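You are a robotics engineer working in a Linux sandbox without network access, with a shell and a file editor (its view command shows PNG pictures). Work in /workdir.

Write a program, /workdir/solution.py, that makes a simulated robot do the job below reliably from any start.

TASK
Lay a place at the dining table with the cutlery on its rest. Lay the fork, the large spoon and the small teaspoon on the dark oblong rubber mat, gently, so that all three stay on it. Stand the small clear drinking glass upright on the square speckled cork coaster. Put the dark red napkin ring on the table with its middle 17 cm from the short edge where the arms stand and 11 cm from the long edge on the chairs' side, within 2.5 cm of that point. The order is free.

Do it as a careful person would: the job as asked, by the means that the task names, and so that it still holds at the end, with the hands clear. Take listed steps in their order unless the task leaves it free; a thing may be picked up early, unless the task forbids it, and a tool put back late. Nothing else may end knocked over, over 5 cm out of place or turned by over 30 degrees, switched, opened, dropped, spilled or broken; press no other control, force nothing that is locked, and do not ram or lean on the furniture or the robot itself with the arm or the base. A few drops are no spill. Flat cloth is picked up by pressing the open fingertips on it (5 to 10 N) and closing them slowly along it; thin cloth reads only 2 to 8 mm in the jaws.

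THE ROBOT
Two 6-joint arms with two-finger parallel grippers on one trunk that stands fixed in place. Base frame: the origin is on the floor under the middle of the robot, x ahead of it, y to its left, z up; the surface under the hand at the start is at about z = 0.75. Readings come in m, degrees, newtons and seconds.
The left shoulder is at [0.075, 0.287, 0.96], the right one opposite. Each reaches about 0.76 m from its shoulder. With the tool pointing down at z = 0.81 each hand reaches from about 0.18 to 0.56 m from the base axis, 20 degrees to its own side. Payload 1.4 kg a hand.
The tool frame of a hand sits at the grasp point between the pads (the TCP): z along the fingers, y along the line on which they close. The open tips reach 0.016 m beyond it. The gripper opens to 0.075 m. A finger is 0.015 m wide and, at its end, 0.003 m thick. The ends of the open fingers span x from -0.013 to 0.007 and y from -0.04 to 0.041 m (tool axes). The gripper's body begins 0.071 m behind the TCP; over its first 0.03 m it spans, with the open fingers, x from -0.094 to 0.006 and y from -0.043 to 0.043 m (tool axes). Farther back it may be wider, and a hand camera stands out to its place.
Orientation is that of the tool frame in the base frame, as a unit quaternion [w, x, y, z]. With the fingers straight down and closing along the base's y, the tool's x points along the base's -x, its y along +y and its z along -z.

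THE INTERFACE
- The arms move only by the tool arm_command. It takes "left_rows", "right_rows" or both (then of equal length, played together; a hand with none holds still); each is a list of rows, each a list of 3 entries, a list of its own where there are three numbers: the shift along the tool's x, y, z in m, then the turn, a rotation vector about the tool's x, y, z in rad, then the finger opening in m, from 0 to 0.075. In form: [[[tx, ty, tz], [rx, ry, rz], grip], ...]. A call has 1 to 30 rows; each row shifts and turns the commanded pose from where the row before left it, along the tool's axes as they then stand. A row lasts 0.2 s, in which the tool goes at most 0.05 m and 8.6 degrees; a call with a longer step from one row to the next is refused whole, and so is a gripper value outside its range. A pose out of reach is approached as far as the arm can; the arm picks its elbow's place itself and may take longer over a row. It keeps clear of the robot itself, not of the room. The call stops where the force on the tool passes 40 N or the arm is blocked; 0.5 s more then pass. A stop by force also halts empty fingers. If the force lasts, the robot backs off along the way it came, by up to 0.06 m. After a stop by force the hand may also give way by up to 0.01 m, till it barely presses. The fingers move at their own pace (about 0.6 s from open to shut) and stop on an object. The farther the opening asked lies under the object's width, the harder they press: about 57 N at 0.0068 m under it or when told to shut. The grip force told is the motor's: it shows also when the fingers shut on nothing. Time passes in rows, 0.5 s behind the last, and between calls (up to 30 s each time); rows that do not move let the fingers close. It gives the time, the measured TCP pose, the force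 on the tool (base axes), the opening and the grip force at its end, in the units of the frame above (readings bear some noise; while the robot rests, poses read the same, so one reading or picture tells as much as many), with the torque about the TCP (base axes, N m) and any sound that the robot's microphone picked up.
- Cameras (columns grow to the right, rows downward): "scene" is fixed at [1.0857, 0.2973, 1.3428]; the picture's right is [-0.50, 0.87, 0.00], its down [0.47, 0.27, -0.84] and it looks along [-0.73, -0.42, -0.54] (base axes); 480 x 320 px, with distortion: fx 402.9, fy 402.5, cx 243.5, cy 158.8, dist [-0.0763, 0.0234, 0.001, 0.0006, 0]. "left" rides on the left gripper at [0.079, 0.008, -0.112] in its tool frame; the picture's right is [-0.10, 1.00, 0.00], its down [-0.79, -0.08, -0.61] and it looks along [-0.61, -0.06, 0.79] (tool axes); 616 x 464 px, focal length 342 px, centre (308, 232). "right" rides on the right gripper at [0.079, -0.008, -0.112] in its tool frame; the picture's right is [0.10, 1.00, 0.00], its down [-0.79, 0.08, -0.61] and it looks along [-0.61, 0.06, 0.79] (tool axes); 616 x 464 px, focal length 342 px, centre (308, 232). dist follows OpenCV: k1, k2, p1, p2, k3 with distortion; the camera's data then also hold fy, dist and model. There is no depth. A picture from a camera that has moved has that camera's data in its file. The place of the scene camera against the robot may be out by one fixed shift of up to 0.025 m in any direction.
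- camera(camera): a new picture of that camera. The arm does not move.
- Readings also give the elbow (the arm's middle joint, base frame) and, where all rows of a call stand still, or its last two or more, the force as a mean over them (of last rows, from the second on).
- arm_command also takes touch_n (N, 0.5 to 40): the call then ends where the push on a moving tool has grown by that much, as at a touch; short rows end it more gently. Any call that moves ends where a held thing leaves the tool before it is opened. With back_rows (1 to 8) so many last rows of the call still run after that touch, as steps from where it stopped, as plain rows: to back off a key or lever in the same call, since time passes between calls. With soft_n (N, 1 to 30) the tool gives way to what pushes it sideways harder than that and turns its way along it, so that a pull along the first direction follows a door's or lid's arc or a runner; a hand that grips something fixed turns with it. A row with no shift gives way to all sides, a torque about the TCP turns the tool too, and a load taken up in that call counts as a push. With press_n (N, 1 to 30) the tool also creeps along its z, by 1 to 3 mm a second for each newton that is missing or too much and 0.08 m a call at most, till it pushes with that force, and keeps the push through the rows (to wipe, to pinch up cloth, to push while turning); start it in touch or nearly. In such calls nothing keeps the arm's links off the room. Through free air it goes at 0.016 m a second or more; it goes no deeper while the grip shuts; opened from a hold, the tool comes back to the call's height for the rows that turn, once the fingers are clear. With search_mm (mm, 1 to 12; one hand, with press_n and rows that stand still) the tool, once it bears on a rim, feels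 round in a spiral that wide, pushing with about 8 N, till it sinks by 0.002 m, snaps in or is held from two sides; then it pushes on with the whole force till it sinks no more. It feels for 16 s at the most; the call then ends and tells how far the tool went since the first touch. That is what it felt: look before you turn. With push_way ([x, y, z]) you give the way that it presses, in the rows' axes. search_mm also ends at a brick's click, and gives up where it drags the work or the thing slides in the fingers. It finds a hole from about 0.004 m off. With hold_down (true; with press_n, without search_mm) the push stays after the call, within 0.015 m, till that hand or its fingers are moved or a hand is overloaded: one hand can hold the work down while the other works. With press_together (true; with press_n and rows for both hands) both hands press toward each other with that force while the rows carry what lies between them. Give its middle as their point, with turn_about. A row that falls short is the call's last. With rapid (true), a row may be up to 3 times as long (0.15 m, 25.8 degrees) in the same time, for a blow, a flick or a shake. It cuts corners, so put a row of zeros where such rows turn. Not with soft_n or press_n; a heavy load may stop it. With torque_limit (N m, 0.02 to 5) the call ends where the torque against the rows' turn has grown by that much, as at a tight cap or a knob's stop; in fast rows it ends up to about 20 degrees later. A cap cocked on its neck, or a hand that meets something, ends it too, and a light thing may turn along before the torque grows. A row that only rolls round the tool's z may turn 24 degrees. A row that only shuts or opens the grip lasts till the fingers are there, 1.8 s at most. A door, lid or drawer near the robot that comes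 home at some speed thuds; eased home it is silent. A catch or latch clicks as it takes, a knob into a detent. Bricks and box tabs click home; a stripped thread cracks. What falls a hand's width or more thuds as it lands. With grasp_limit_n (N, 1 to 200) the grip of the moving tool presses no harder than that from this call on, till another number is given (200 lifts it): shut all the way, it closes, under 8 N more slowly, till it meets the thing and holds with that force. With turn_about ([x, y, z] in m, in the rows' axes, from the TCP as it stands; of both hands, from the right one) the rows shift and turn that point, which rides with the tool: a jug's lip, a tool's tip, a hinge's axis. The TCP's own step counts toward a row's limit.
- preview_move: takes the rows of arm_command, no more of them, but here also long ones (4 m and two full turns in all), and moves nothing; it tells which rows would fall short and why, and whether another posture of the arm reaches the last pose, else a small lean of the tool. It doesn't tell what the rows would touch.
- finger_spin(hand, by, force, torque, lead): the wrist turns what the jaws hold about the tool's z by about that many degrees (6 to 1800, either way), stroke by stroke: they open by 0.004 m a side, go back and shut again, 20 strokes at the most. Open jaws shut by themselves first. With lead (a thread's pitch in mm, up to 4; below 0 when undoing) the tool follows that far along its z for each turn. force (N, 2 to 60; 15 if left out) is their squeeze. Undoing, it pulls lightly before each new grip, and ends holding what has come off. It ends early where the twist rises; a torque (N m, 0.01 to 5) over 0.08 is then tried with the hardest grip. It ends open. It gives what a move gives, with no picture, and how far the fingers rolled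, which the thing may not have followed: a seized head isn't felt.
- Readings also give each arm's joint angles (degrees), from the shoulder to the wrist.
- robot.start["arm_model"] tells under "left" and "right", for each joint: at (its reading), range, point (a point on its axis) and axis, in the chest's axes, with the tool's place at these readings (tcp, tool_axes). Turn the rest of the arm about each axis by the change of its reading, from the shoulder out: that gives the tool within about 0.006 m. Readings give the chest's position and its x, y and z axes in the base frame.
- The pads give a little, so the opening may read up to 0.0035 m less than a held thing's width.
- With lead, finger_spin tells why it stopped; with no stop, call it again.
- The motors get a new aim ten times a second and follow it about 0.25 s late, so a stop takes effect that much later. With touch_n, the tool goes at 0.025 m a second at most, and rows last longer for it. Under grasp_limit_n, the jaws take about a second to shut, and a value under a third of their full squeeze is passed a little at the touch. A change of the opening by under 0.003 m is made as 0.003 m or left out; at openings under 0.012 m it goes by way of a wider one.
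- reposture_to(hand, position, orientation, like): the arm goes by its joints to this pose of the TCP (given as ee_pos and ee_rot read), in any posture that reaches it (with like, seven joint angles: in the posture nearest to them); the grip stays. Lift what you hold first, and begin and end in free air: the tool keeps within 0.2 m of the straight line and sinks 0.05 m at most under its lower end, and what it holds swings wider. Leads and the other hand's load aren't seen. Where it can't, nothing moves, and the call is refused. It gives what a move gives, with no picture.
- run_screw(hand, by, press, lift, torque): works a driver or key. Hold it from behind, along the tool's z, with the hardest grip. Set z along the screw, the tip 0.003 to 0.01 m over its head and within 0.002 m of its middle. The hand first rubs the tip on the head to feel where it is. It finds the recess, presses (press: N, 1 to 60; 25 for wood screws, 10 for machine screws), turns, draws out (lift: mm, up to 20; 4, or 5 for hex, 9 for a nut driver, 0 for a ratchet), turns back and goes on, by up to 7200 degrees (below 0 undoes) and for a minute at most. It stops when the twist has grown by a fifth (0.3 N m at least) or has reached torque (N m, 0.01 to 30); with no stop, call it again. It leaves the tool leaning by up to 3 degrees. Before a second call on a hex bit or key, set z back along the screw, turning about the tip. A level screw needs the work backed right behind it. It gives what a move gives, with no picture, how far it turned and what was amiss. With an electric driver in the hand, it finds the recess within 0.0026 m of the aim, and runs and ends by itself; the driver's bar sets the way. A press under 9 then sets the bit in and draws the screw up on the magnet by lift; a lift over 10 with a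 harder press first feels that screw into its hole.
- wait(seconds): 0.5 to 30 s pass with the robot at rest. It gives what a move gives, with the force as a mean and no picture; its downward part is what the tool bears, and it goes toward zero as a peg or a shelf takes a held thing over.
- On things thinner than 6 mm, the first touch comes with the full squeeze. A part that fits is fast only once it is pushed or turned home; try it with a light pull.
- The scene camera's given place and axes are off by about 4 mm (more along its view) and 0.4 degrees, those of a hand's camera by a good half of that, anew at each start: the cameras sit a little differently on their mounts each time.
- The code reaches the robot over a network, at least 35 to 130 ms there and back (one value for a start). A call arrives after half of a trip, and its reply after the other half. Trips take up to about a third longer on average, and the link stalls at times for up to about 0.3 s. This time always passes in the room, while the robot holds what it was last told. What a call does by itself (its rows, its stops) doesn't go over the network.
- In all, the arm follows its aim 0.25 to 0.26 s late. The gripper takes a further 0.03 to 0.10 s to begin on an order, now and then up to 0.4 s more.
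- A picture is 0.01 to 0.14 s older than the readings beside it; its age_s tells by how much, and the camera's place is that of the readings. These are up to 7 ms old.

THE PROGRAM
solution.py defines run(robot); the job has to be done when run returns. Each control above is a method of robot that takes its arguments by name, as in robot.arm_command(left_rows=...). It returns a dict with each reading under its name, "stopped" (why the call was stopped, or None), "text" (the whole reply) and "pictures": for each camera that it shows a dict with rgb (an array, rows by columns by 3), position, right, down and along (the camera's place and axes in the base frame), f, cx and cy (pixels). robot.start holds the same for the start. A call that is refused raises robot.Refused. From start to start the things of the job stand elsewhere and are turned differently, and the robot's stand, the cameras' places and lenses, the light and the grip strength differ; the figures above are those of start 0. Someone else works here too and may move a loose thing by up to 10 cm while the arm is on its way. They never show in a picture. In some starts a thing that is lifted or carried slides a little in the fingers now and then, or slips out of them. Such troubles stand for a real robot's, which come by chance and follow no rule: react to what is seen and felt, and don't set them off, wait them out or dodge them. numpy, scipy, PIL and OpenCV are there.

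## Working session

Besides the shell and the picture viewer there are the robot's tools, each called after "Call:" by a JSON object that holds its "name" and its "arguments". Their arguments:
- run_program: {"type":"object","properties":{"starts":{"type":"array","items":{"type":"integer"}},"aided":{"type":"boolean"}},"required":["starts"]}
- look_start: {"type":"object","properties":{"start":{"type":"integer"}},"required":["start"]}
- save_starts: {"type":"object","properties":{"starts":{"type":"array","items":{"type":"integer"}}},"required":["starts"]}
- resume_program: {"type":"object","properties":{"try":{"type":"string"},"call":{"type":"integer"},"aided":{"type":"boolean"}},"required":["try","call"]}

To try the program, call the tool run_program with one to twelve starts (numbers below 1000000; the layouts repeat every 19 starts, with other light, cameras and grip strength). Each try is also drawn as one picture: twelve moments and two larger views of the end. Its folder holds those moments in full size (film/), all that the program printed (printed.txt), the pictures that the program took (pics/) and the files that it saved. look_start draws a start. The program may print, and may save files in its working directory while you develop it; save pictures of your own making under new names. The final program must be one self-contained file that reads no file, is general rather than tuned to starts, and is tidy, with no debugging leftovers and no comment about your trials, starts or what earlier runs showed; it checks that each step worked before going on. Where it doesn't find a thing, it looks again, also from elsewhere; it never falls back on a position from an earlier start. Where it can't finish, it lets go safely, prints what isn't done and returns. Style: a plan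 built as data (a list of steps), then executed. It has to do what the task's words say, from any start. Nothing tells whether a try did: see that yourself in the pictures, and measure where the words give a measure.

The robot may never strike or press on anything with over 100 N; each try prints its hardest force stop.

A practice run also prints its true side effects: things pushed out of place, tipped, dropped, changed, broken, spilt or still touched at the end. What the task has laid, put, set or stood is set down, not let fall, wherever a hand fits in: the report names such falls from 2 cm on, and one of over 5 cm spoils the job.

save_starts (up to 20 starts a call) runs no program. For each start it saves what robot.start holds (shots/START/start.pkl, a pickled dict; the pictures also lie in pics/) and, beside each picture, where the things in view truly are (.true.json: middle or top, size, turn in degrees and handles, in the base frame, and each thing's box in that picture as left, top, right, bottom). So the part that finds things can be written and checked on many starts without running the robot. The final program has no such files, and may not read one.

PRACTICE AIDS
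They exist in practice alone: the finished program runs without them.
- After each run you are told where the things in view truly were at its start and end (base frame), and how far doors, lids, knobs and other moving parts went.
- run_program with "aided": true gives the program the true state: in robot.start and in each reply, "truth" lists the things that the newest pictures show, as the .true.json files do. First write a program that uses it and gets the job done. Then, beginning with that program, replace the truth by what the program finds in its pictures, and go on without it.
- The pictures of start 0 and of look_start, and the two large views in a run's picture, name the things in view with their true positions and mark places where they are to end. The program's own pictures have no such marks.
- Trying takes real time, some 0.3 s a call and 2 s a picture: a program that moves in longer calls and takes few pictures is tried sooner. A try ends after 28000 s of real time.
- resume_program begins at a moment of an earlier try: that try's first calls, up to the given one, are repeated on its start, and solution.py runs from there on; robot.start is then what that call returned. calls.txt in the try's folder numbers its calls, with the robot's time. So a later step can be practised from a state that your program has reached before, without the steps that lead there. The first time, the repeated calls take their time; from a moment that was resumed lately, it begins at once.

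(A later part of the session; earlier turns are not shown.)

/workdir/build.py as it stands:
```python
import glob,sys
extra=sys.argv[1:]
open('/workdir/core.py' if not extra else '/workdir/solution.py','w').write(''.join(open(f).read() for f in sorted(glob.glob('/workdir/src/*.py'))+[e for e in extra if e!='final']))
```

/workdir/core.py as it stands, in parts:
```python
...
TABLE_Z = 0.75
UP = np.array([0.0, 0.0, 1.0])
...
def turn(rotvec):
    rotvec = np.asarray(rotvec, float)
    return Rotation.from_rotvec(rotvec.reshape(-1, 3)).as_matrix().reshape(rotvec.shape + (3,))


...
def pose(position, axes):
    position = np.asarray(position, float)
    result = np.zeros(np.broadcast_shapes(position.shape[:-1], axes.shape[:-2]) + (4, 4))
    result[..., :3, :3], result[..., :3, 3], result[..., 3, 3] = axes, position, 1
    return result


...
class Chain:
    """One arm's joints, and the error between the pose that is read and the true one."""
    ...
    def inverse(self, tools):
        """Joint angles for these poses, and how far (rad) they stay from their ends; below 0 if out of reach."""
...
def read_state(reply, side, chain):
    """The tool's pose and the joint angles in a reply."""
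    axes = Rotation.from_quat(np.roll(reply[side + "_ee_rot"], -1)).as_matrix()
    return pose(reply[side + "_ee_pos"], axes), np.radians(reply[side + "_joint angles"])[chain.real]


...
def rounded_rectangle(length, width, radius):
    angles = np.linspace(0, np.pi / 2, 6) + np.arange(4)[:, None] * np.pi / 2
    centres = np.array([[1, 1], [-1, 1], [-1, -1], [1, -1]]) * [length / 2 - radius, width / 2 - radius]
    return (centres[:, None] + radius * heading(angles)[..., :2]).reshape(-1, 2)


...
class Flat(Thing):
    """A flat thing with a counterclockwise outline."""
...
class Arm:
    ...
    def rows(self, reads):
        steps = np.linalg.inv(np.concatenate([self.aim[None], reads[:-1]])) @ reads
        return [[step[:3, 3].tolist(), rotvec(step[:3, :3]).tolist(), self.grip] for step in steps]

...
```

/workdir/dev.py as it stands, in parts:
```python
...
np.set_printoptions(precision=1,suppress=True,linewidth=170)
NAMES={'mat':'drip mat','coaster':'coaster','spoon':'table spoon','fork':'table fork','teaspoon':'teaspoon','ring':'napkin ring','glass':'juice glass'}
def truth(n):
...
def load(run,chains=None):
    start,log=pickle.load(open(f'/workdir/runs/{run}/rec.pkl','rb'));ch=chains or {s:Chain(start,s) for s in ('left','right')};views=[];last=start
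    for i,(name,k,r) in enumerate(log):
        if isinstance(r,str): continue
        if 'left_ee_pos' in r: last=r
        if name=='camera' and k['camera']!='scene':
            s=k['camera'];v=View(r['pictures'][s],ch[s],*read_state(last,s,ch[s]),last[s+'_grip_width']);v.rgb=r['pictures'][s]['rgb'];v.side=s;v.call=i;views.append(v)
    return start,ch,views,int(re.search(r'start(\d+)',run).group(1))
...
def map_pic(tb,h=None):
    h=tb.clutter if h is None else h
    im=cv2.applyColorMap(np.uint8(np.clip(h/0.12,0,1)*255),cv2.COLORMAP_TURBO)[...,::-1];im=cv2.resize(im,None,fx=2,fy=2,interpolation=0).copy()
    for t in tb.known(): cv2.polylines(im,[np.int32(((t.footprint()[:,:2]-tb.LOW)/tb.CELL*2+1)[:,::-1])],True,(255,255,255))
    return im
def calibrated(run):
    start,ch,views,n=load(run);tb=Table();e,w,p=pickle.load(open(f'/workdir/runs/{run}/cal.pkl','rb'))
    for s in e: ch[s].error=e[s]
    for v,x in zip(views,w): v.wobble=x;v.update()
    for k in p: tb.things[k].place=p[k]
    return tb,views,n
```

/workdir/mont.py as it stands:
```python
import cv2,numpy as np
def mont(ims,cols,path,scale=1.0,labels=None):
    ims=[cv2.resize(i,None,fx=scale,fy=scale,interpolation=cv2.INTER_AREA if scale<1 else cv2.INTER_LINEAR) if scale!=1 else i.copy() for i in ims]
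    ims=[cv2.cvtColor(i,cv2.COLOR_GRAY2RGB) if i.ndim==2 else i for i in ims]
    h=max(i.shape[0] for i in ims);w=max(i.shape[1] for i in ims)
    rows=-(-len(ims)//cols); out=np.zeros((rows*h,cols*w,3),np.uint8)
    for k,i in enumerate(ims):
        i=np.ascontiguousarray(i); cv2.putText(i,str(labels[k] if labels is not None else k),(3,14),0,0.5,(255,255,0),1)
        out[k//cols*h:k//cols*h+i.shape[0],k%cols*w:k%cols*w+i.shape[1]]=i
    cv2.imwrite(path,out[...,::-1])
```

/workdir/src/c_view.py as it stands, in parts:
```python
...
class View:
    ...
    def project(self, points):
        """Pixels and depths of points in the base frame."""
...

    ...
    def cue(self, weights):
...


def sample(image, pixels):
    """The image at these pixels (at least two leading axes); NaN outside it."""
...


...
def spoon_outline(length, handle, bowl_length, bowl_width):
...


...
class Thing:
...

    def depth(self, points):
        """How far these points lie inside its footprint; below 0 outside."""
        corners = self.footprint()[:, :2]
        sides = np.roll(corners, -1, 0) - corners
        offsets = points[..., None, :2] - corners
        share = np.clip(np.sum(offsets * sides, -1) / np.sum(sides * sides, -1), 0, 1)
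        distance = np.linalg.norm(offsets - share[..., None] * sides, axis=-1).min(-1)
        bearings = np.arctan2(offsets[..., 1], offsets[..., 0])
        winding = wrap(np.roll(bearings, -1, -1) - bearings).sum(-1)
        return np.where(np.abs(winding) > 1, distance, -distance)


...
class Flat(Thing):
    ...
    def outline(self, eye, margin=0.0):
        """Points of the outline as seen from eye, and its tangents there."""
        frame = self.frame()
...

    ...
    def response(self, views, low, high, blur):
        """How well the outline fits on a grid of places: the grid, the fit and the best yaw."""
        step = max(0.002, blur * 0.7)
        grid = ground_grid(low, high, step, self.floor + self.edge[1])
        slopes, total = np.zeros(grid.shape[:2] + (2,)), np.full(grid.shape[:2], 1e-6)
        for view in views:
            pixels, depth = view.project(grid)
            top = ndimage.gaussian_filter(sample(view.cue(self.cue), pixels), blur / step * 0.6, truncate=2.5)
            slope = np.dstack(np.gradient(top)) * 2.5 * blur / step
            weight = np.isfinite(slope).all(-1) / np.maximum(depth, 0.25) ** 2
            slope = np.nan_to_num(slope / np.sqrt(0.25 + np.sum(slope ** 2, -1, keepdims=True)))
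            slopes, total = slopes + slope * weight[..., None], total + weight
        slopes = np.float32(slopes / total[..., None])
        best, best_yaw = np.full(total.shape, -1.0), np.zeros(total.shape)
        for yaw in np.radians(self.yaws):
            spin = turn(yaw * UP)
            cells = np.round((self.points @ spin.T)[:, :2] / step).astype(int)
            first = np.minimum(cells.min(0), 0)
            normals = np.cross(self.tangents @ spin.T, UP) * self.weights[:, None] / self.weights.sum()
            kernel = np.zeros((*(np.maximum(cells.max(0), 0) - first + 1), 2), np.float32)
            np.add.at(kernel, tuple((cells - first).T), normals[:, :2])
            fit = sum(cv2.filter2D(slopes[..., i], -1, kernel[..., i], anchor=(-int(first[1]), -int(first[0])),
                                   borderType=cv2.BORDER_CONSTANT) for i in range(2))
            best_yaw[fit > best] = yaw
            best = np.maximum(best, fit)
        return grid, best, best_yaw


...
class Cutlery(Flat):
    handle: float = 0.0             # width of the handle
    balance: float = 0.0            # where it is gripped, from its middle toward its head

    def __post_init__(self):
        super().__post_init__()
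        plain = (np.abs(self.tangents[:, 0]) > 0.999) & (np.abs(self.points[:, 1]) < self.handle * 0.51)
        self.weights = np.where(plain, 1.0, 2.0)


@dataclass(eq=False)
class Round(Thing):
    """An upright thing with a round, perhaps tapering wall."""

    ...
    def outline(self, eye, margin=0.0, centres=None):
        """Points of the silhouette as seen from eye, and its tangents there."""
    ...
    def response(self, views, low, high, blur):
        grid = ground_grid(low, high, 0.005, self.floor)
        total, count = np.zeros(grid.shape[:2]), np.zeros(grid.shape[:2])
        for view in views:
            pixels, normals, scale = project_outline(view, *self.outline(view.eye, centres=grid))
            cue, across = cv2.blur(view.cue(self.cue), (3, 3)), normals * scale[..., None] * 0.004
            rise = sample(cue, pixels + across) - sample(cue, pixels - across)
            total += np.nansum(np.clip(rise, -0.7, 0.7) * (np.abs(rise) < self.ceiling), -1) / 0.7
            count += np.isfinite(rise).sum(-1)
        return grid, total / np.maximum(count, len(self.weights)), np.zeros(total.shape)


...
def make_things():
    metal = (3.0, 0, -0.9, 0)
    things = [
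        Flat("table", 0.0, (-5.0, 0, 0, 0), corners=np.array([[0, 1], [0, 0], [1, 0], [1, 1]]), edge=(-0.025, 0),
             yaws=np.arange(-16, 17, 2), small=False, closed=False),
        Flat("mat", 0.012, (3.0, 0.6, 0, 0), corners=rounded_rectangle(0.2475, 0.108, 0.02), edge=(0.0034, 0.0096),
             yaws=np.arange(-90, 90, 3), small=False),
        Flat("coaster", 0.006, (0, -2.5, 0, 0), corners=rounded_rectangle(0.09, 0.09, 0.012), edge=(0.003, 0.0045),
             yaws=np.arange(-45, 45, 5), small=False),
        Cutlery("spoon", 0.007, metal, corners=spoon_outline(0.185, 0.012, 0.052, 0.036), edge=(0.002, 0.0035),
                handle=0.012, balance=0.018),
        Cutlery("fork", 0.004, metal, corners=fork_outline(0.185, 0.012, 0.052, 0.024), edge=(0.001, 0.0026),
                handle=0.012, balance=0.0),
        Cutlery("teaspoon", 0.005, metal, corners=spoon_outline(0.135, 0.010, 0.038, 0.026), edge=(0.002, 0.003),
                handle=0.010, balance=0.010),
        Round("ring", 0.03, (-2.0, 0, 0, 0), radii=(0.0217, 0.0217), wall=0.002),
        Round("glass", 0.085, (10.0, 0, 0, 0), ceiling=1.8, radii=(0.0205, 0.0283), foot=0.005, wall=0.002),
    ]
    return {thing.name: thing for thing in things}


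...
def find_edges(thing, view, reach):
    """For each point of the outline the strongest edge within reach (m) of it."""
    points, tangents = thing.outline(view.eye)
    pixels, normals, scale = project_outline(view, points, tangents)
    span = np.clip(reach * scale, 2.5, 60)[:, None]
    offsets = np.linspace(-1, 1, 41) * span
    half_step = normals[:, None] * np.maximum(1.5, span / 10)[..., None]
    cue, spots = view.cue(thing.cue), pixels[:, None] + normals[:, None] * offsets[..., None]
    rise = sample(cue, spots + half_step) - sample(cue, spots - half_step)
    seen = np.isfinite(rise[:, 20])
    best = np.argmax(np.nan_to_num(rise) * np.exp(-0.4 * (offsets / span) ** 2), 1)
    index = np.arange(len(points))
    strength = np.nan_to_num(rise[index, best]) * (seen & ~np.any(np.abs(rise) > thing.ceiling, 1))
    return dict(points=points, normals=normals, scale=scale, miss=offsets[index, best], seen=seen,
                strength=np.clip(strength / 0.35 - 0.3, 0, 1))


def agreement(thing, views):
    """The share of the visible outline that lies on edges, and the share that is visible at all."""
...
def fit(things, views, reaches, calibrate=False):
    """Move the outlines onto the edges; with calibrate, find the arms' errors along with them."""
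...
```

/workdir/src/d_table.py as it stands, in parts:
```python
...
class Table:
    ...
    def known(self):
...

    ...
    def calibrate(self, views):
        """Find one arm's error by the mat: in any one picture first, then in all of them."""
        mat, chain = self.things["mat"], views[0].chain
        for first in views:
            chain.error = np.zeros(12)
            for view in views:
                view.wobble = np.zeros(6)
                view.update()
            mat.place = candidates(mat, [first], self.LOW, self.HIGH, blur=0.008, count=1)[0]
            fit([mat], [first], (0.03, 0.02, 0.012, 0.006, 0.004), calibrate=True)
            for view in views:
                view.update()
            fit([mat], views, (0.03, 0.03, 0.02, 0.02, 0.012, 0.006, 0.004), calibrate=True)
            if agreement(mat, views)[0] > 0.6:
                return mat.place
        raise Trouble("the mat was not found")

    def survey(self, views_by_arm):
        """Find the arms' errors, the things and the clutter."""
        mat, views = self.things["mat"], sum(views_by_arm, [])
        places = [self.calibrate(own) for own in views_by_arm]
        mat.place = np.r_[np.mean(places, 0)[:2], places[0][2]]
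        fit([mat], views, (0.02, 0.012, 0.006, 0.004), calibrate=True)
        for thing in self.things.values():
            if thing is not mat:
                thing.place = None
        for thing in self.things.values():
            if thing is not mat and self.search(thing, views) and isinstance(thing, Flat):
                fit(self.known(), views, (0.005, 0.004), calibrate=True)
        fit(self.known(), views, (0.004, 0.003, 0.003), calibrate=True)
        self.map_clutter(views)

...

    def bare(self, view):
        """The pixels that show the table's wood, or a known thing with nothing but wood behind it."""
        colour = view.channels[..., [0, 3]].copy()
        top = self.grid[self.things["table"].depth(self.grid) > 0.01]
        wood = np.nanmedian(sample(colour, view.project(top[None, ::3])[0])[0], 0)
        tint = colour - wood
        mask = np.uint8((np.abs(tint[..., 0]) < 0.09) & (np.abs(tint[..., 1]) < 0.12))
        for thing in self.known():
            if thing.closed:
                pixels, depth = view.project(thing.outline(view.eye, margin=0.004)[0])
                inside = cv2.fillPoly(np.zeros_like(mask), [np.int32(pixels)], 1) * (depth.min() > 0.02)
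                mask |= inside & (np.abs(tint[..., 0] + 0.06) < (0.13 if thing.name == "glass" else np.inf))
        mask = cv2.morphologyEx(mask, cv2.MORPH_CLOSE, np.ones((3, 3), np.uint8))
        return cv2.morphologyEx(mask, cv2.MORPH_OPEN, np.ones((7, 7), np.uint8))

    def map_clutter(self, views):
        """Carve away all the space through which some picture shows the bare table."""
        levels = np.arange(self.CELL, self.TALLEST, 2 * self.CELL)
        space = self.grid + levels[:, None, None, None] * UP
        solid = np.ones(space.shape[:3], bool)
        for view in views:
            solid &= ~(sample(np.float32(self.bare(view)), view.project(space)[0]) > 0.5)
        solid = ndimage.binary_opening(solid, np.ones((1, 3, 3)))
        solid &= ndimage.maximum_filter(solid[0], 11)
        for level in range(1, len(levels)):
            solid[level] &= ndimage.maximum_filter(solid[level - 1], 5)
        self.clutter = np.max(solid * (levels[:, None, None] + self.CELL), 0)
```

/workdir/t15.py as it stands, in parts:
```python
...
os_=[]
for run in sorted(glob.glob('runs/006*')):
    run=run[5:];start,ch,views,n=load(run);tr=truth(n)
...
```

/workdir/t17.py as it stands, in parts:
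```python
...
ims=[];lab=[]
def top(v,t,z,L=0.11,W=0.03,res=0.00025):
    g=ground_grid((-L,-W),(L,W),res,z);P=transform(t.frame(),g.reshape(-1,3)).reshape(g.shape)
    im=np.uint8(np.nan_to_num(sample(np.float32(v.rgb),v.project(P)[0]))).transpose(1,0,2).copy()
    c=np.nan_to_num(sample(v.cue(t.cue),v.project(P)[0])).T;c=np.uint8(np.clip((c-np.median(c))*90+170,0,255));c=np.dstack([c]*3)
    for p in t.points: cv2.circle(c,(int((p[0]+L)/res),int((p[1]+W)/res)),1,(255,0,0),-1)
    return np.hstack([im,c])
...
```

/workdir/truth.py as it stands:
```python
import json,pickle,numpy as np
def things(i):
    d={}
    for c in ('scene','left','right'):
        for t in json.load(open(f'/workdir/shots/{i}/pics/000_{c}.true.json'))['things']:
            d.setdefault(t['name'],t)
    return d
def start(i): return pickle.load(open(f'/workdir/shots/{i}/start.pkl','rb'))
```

View /workdir/v/a.png

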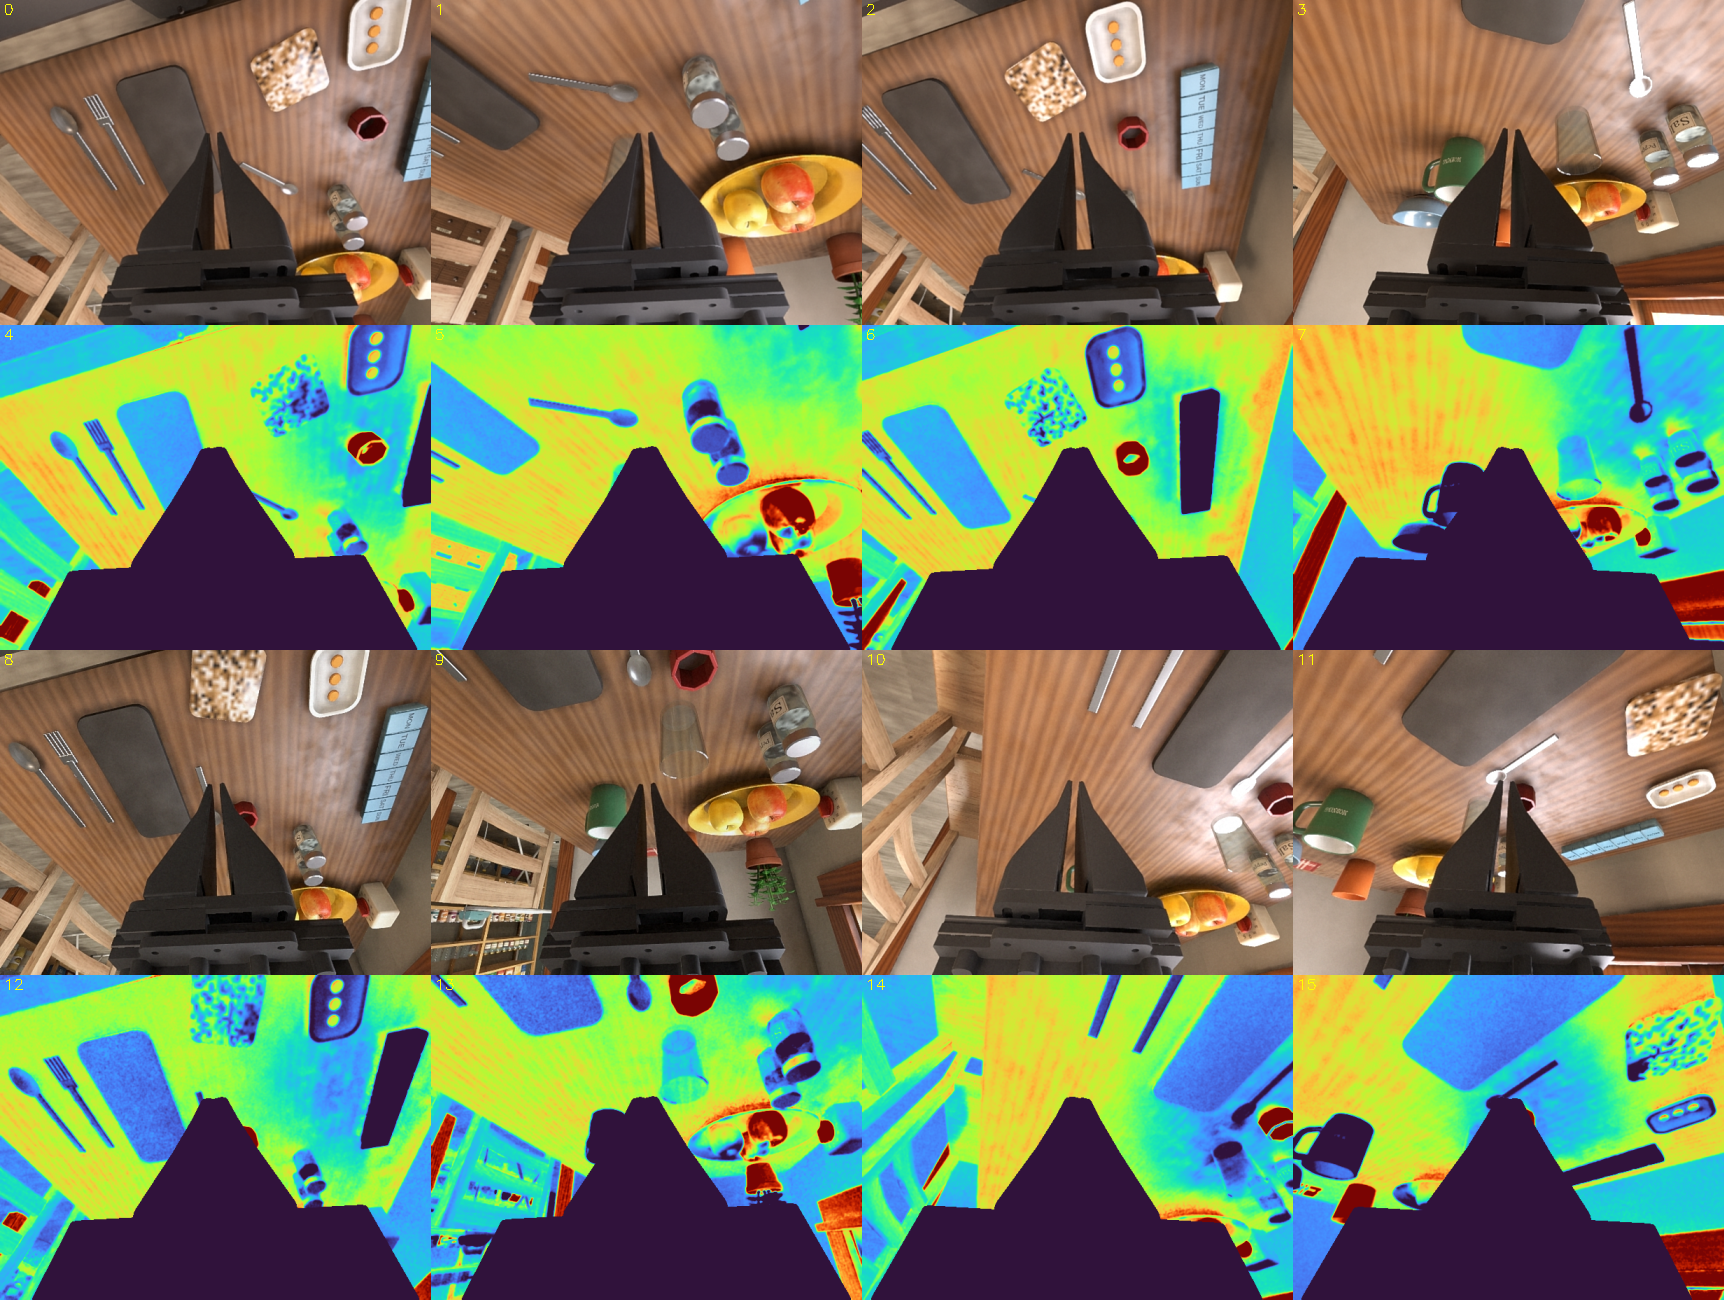

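```bash
cd /workdir && sed -i 's/c=np.dstack(\[c\]\*3)/c=np.ascontiguousarray(np.dstack([c]*3))/' t17.py && sed -i 's/res=0.00025/res=0.0003/' t17.py && python3 t17.py && echo ok
```

```text
ok
```

View /workdir/v/a.png

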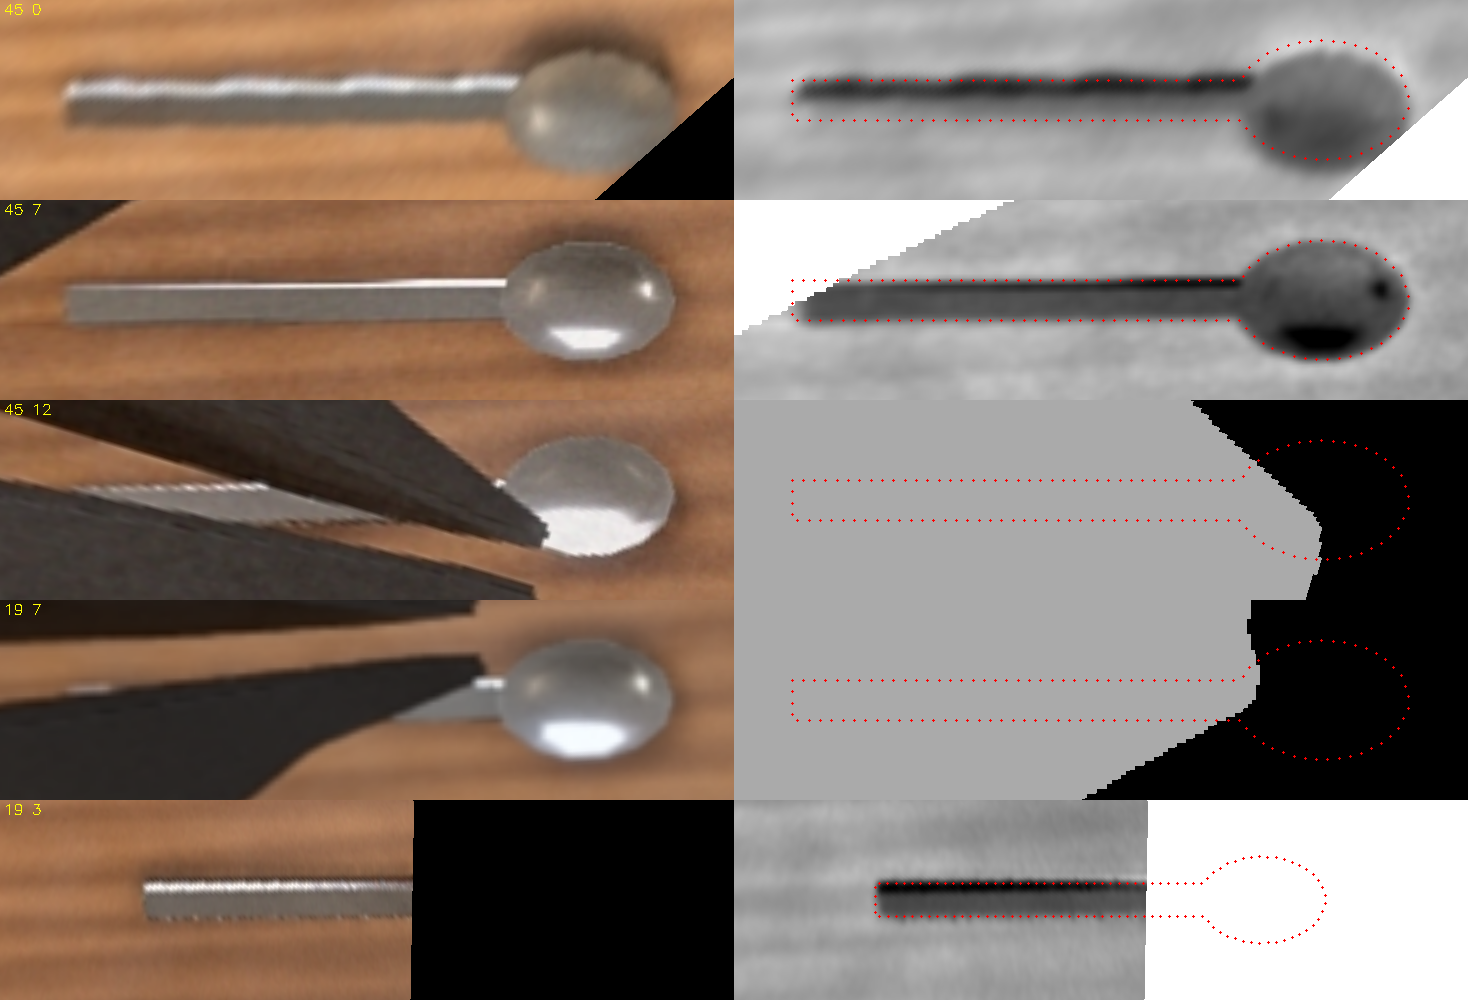

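```bash
cd /workdir && python3 - <<'EOF'
s=open('src/c_view.py').read()
s=s.replace("""        self.weights = np.where(plain, 1.0, 2.0)
""","""        self.weights = np.where(plain, 1.0, 2.0)
        self.points[~plain & (self.points[:, 0] > 0), 2] = max(0.0, self.height * 0.8 - self.edge[1])

    def contrast(self, view):
        return view.cue(self.cue if self.floor < TABLE_Z + 0.01 else self.cue_on_mat)
""")
s=s.replace("""    balance: float = 0.0            # where it is gripped, from its middle toward its head
""","""    balance: float = 0.0            # where it is gripped, from its middle toward its head
    cue_on_mat = (0, -2.0, 0, 0)
""")
s=s.replace("""    def depth(self, points):""","""    def contrast(self, view):
        return view.cue(self.cue)

    def depth(self, points):""")
s=s.replace("sample(view.cue(self.cue), pixels)","sample(self.contrast(view), pixels)").replace("cv2.blur(view.cue(self.cue), (3, 3))","cv2.blur(self.contrast(view), (3, 3))").replace("view.cue(thing.cue), pixels","thing.contrast(view), pixels")
s=s.replace("metal = (3.0, 0, -0.9, 0)","metal = (4.0, 0, -0.25, 0)")
a=s.index('        Cutlery("spoon"');b=s.index('        Cutlery("fork"');c=s.index('        Cutlery("teaspoon"')
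s=s[:a]+s[b:c]+s[a:b]+s[c:]
s=s.replace("spoon_outline(0.185, 0.012, 0.052, 0.036), edge=(0.002, 0.0035)","spoon_outline(0.184, 0.012, 0.052, 0.036), edge=(0.001, 0.003)").replace("edge=(0.002, 0.003),","edge=(0.001, 0.0026),")
open('src/c_view.py','w').write(s)
s=open('src/d_table.py').read()
a=s.index("    def bare(");b=s.index("    def map_clutter")
s=s[:a]+'''    def wood(self, views):
        """The table's redness and yellowness in these pictures of one camera, where it is free of glare."""
        top = self.grid[::3, ::3][self.things["table"].depth(self.grid[::3, ::3]) > 0.01]
        colours = np.vstack([sample(view.channels, view.project(top[None])[0])[0] for view in views])[:, [0, 3]]
        low, high = np.nanpercentile(colours[:, 0], [55, 85])
        return np.median(colours[(colours[:, 0] > low) & (colours[:, 0] < high)], 0)

    def bare(self, view, wood):
        """The pixels that show the table's top, or a known thing on it. Glare has no edges, things have."""
        smooth = cv2.GaussianBlur(view.channels, (0, 0), 1.2)
        even = np.all(np.hypot(*np.gradient(smooth, axis=(0, 1))) < [0.016, 0.06, 1.0, 0.025], -1)
        tint = smooth[..., [0, 3]] - wood
        count, patches = cv2.connectedComponents(cv2.morphologyEx(np.uint8(even), cv2.MORPH_OPEN, np.ones((7, 7))))
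        woody = np.bincount(patches[np.all(np.abs(tint) < [0.1, 0.13], -1)], minlength=count)
        woody[0] = 0
        mask = cv2.dilate(np.uint8((woody > 400)[patches] & (tint[..., 0] > -0.27)), np.ones((7, 7)))
        for thing in self.known():
            pixels, depth = view.project(thing.outline(view.eye, margin=0.004)[0])
            if thing.closed and depth.min() > 0.02:
                inside = cv2.fillPoly(np.zeros_like(mask), [np.int32(pixels)], 1)
                mask |= inside & (np.abs(tint[..., 0] + 0.08) < (0.15 if thing.name == "glass" else np.inf))
        return cv2.morphologyEx(mask, cv2.MORPH_CLOSE, np.ones((5, 5)))

'''+s[b:]
s=s.replace("def map_clutter(self, views):","def map_clutter(self, views_by_arm):").replace("self.map_clutter(views)","self.map_clutter(views_by_arm)")
s=s.replace("""        for view in views:
            solid &= ~(sample(np.float32(self.bare(view)), view.project(space)[0]) > 0.5)
""","""        for views in views_by_arm:
            wood = self.wood(views)
            for view in views:
                solid &= ~(sample(np.float32(self.bare(view, wood)), view.project(space)[0]) > 0.5)
""")
open('src/d_table.py','w').write(s)
EOF
python3 build.py; cat > t18.py <<'EOF'
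from dev import *
ims=[];lab=[]
for run in sorted(glob.glob('runs/006*')):
    tb,views,n=calibrated(run[5:]);by=[[v for v in views if v.side==s] for s in ('left','right')]
    tb.map_clutter(by);ims.append(map_pic(tb));lab.append(n)
    o=[]
    for a,b in (('spoon','spoon'),('spoon','fork'),('fork','fork'),('fork','spoon'),('teaspoon','teaspoon')):
        t=replace(tb.things[a],place=tb.things[b].place);fit([t],views,(0.008,0.006,0.004,0.003));o.append('%s/%s %.2f'%(a[:2],b[:2],agreement(t,views)[0]))
    print(n,*o)
    if n==int(sys.argv[1]): ms=[np.uint8(v.rgb*(1-0.6*tb.bare(v,tb.wood(b))[...,None]*[1,0,1])) for b in by for v in b]
mont(ims,6,'v/a.png',0.6,lab);a=cv2.imread('v/a.png');mont([ms[i] for i in (0,1,3,4,6,8,9,11)],4,'v/b.png',0.745);b=cv2.imread('v/b.png');w=min(a.shape[1],b.shape[1]);cv2.imwrite('v/a.png',np.vstack([a[:,:w],b[:,:w]]))
EOF
python3 t18.py 50
```

```text
19 sp/sp 0.98 sp/fo 0.80 fo/fo 0.98 fo/sp 0.72 te/te 0.83
20 sp/sp 0.97 sp/fo 0.81 fo/fo 0.98 fo/sp 0.77 te/te 0.90
22 sp/sp 0.98 sp/fo 0.79 fo/fo 0.98 fo/sp 0.72 te/te 0.85
45 sp/sp 0.97 sp/fo 0.79 fo/fo 0.99 fo/sp 0.73 te/te 0.89
50 sp/sp 0.96 sp/fo 0.80 fo/fo 0.98 fo/sp 0.69 te/te 0.93
52 sp/sp 0.97 sp/fo 0.81 fo/fo 0.98 fo/sp 0.74 te/te 0.94
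```

View /workdir/v/a.png

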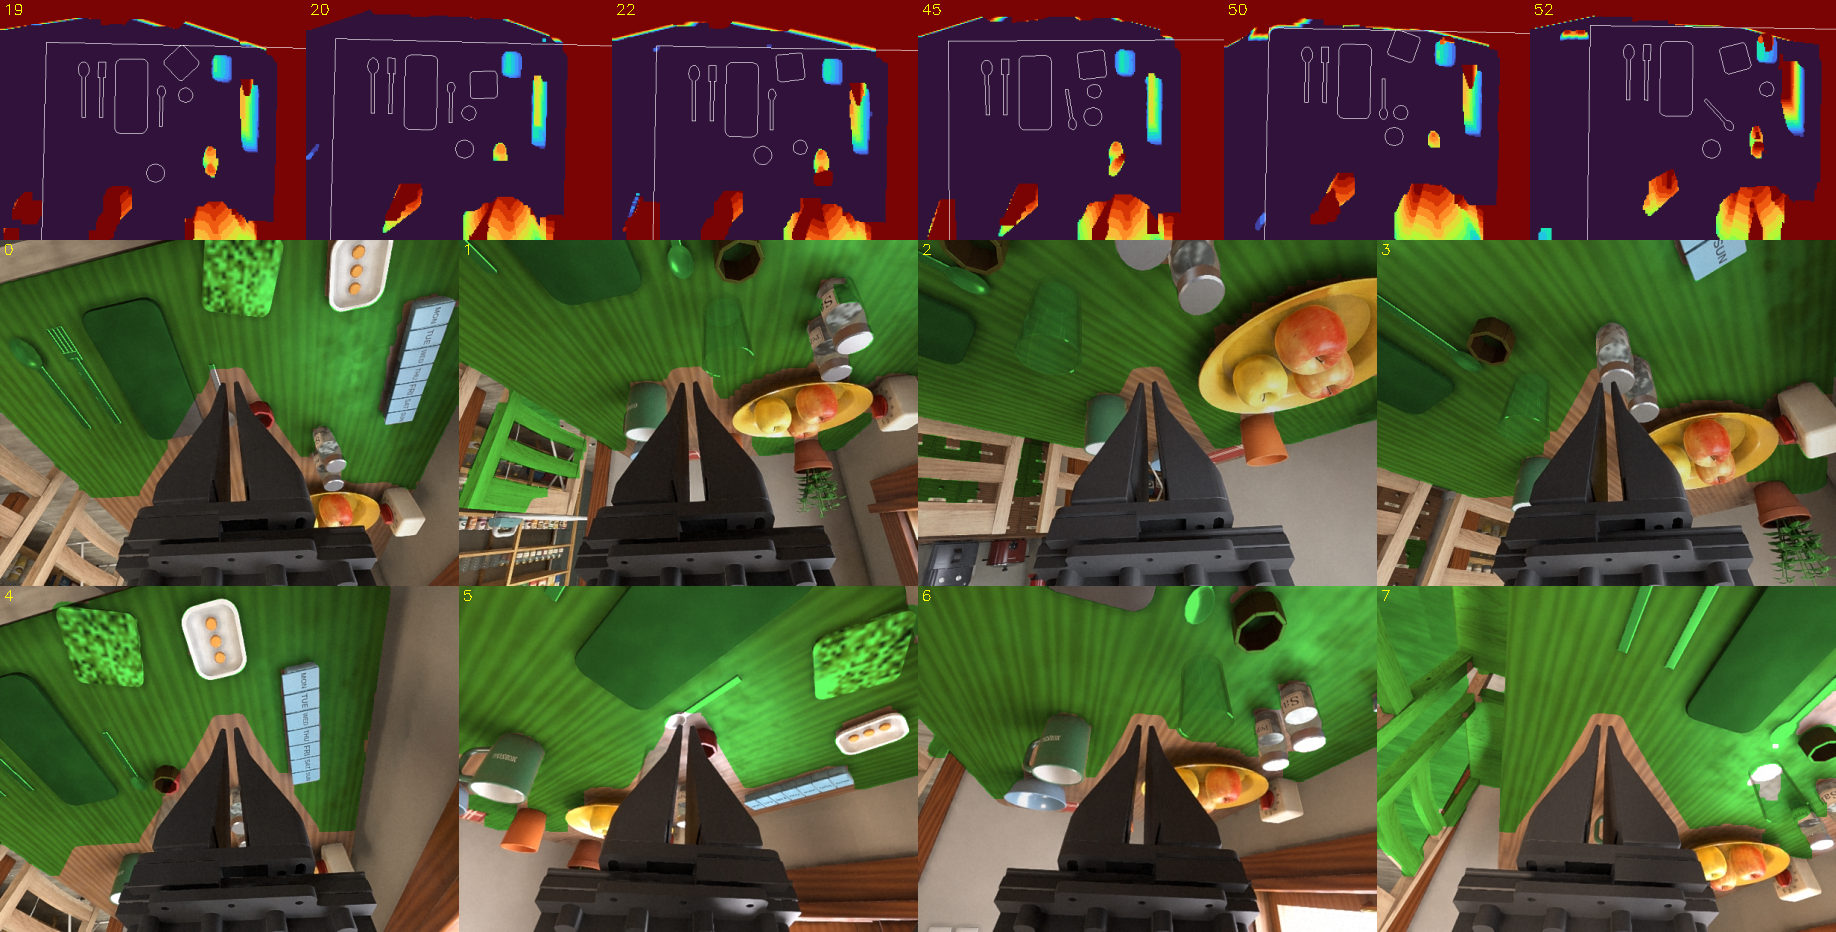

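```bash
cd /workdir && python3 - <<'EOF'
s=open('src/d_table.py').read()
a=s.index("        mask = cv2.dilate(np.uint8((woody")
s=s[:a]+'''        mask = cv2.dilate(np.float32((woody > 400)[patches] * np.clip(tint[..., 0] / 0.15 + 1.7, 0, 1)),
                          np.ones((5, 5)))
        for thing in self.known():
            pixels, depth = view.project(thing.outline(view.eye, margin=0.004)[0])
            if thing.closed and depth.min() > 0.02:
                inside = cv2.fillPoly(np.zeros_like(mask), [np.int32(pixels)], 1) > 0
                mask[inside & (np.abs(tint[..., 0] + 0.06) < (0.14 if thing.name == "glass" else np.inf))] = 1
        return cv2.morphologyEx(np.nan_to_num(mask), cv2.MORPH_CLOSE, np.ones((5, 5)))

    def map_clutter(self, views_by_arm):
        """Carve away the space through which the pictures show the bare table; keep what stands on it."""
        levels = np.arange(self.CELL, self.TALLEST, 2 * self.CELL)
        space = self.grid + levels[:, None, None, None] * UP
        free = np.zeros(space.shape[:3])
        for views in views_by_arm:
            wood = self.wood(views)
            for view in views:
                free += np.nan_to_num(sample(self.bare(view, wood), view.project(space)[0]))
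        solid = ndimage.binary_opening(free < 0.95, np.ones((1, 3, 3)))
        solid &= ndimage.maximum_filter(solid[:4].any(0), 7)
        for level in range(4, len(levels)):
            solid[level] &= ndimage.maximum_filter(solid[level - 3:level].any(0), 5)
        self.clutter = np.max(solid * (levels[:, None, None] + self.CELL), 0)
'''
s=s.replace("np.float32((woody > 400)[patches] * np.clip(tint[..., 0] / 0.15 + 1.7, 0, 1)),\n                          np.ones((5, 5)))","np.where((woody > 400)[patches], np.clip(tint[..., 0] / 0.15 + 1.7, 0, 1), 0),\n                          np.ones((5, 5)))").replace("np.nan_to_num(mask), cv2.MORPH_CLOSE","mask, cv2.MORPH_CLOSE")
open('src/d_table.py','w').write(s)
EOF
python3 build.py; python3 - <<'EOF'
import sys;sys.path.insert(0,'/workdir')
from dev import *
ims=[];lab=[]
for run in sorted(glob.glob('runs/006*')):
    tb,views,n=calibrated(run[5:]);by=[[v for v in views if v.side==s] for s in ('left','right')]
    tb.map_clutter(by);im=map_pic(tb);m=tb.things['mat'].place
    for d in ((.18,.27),(.24,.27)): cv2.circle(im,tuple(np.int32(((m[:2]+d-tb.LOW)/tb.CELL*2+1)[::-1])),10,(255,255,255))
    ims.append(im);lab.append(n)
mont(ims,3,'v/a.png',1,lab)
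EOF
```

```text
(no output)
```

View /workdir/v/a.png

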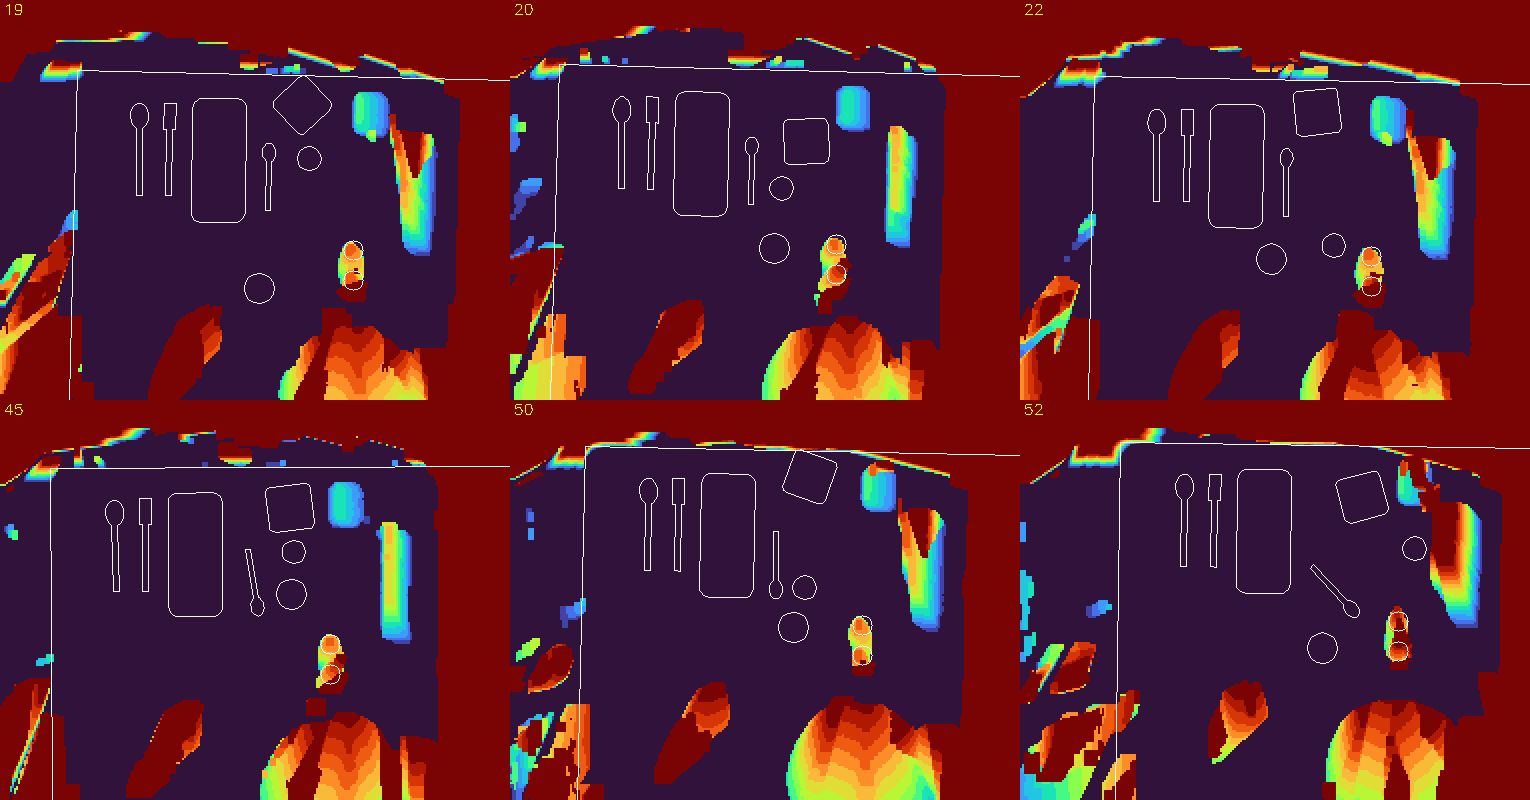

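```bash
cd /workdir && python3 - <<'EOF'
from dev import *
d=true_things(0)
for k,t in d.items():
    if any(w in k for w in('dish','pill','box','organ','lid')): print(k,t.get('centre'),t.get('size'),t.get('yaw'))
np.set_printoptions(precision=2)
for run in sorted(glob.glob('runs/006*'))[:4]:
    start,log=pickle.load(open(run+'/rec.pkl','rb'))
    for s in ('left','right'):
        ch=Chain(start,s);aim,q=read_state(start,s,ch);rows=[]
        for name,k,r in log:
            if name=='arm_command' and s+'_rows' in k:
                for t,w,g in k[s+'_rows']: prev=aim;aim=aim@pose(t,turn(w))
                qa=ch.inverse(aim)[0];qp=ch.inverse(prev)[0]
            if name=='camera' and k['camera']==s:
                rd,q=read_state(last,s,ch);qr=ch.inverse(rd)[0];rows.append((np.sign(qa-qp),np.degrees(qa-qr),np.degrees(q-qr)))
            if 'left_ee_pos' in r: last=r
        S=np.array([r[0] for r in rows]);E=np.array([r[1] for r in rows]);out=[]
        for j in range(6):
            A=np.c_[np.ones(len(S)),S[:,j]];c=np.linalg.lstsq(A,E[:,j],rcond=None)[0];out.append('%.2f%+.2fs(%.2f)'%(*c,np.std(E[:,j]-A@c)))
        print(run[-7:],s[0],*out)
EOF
```

```text
vitamin dish [0.32, 0.28, 0.757] [0.08, 0.06, 0.015] 0.0
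mon lid [0.39, 0.376, 0.772] None None
tue lid [0.42, 0.376, 0.772] None None
wed lid [0.45, 0.376, 0.772] None None
start19 l 0.08+0.21s(0.10) -0.11+0.67s(0.28) 0.11+0.67s(0.45) -0.07+0.41s(0.41) 0.02+0.27s(0.13) 0.19+0.36s(0.15)
start19 r 0.04+0.17s(0.18) -0.14+0.32s(0.18) 0.19+0.04s(0.53) -0.36+0.35s(0.24) -0.02+0.11s(0.11) 0.03+0.30s(0.16)
start20 l 0.02+0.11s(0.10) 0.18+0.54s(0.29) -0.39+0.30s(0.45) 0.09+0.36s(0.22) 0.03+0.35s(0.13) 0.03+0.38s(0.12)
start20 r 0.08+0.18s(0.13) -0.03+0.53s(0.15) -0.10+0.34s(0.17) -0.02+0.31s(0.13) 0.07+0.41s(0.14) 0.12+0.38s(0.26)
start22 l -0.05+0.00s(0.10) -0.23+0.58s(0.23) 0.22+0.47s(0.36) -0.01+0.43s(0.29) 0.01+0.38s(0.16) 0.09+0.44s(0.13)
start22 r -0.01+0.23s(0.19) -0.14+0.56s(0.21) 0.21+0.19s(0.31) -0.42+0.51s(0.32) -0.03+0.22s(0.18) -0.01+0.39s(0.14)
start45 l -0.09+0.07s(0.06) 0.06+0.65s(0.25) -0.18+0.46s(0.28) -0.03+0.25s(0.30) -0.02+0.32s(0.10) -0.01+0.36s(0.14)
start45 r -0.05+0.20s(0.12) 0.07+0.58s(0.24) -0.09+0.46s(0.25) -0.03+0.30s(0.23) 0.08+0.25s(0.12) 0.06+0.27s(0.19)
```

```bash
cd /workdir && cat > t19.py <<'EOF'
from dev import *
data=[calibrated(r) for r in ('006_start19','006_start45','006_start52')]
def score(mk,off):
    o=[]
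    for tb,views,n in data:
        t=mk();t.place=np.r_[tb.things['mat'].place[:2]+off,0];fit([t],views,(0.015,0.01,0.006,0.004,0.003));o.append((agreement(t,views)[0],*((t.place-tb.things['mat'].place)*1000)[:2]))
    return np.round(np.mean(o,0),2).tolist()
for L in (0.21,0.216):
  for W in (0.04,0.045,0.05,0.055): print(L,W,score(lambda:Flat('p',0.022,(3.,0,0,0),corners=rounded_rectangle(L,W,0.003),edge=(0.001,0.022)),(0.06,0.396)))
for e in (0.002,0.008,0.014):
  for r in (0.012,0.018): print(e,r,score(lambda:Flat('d',0.015,(0,0,-1.5,0),corners=rounded_rectangle(.08,.06,r),edge=(e,0.015)),(-0.1,0.3)))
EOF
python3 t19.py
```

```text
0.21 0.04 [0.86, 65.05, 399.24]
0.21 0.045 [0.83, 65.01, 397.72]
0.21 0.05 [0.74, 64.98, 398.24]
0.21 0.055 [0.54, 65.05, 400.36]
0.216 0.04 [0.8, 64.49, 399.22]
0.216 0.045 [0.75, 64.04, 397.74]
0.216 0.05 [0.66, 63.78, 398.25]
0.216 0.055 [0.46, 63.78, 400.31]
0.002 0.012 [0.58, -94.33, 302.75]
0.002 0.018 [0.54, -94.09, 302.78]
0.008 0.012 [0.61, -95.31, 301.53]
0.008 0.018 [0.54, -94.83, 301.69]
0.014 0.012 [0.5, -95.67, 298.32]
0.014 0.018 [0.45, -95.41, 297.74]
```

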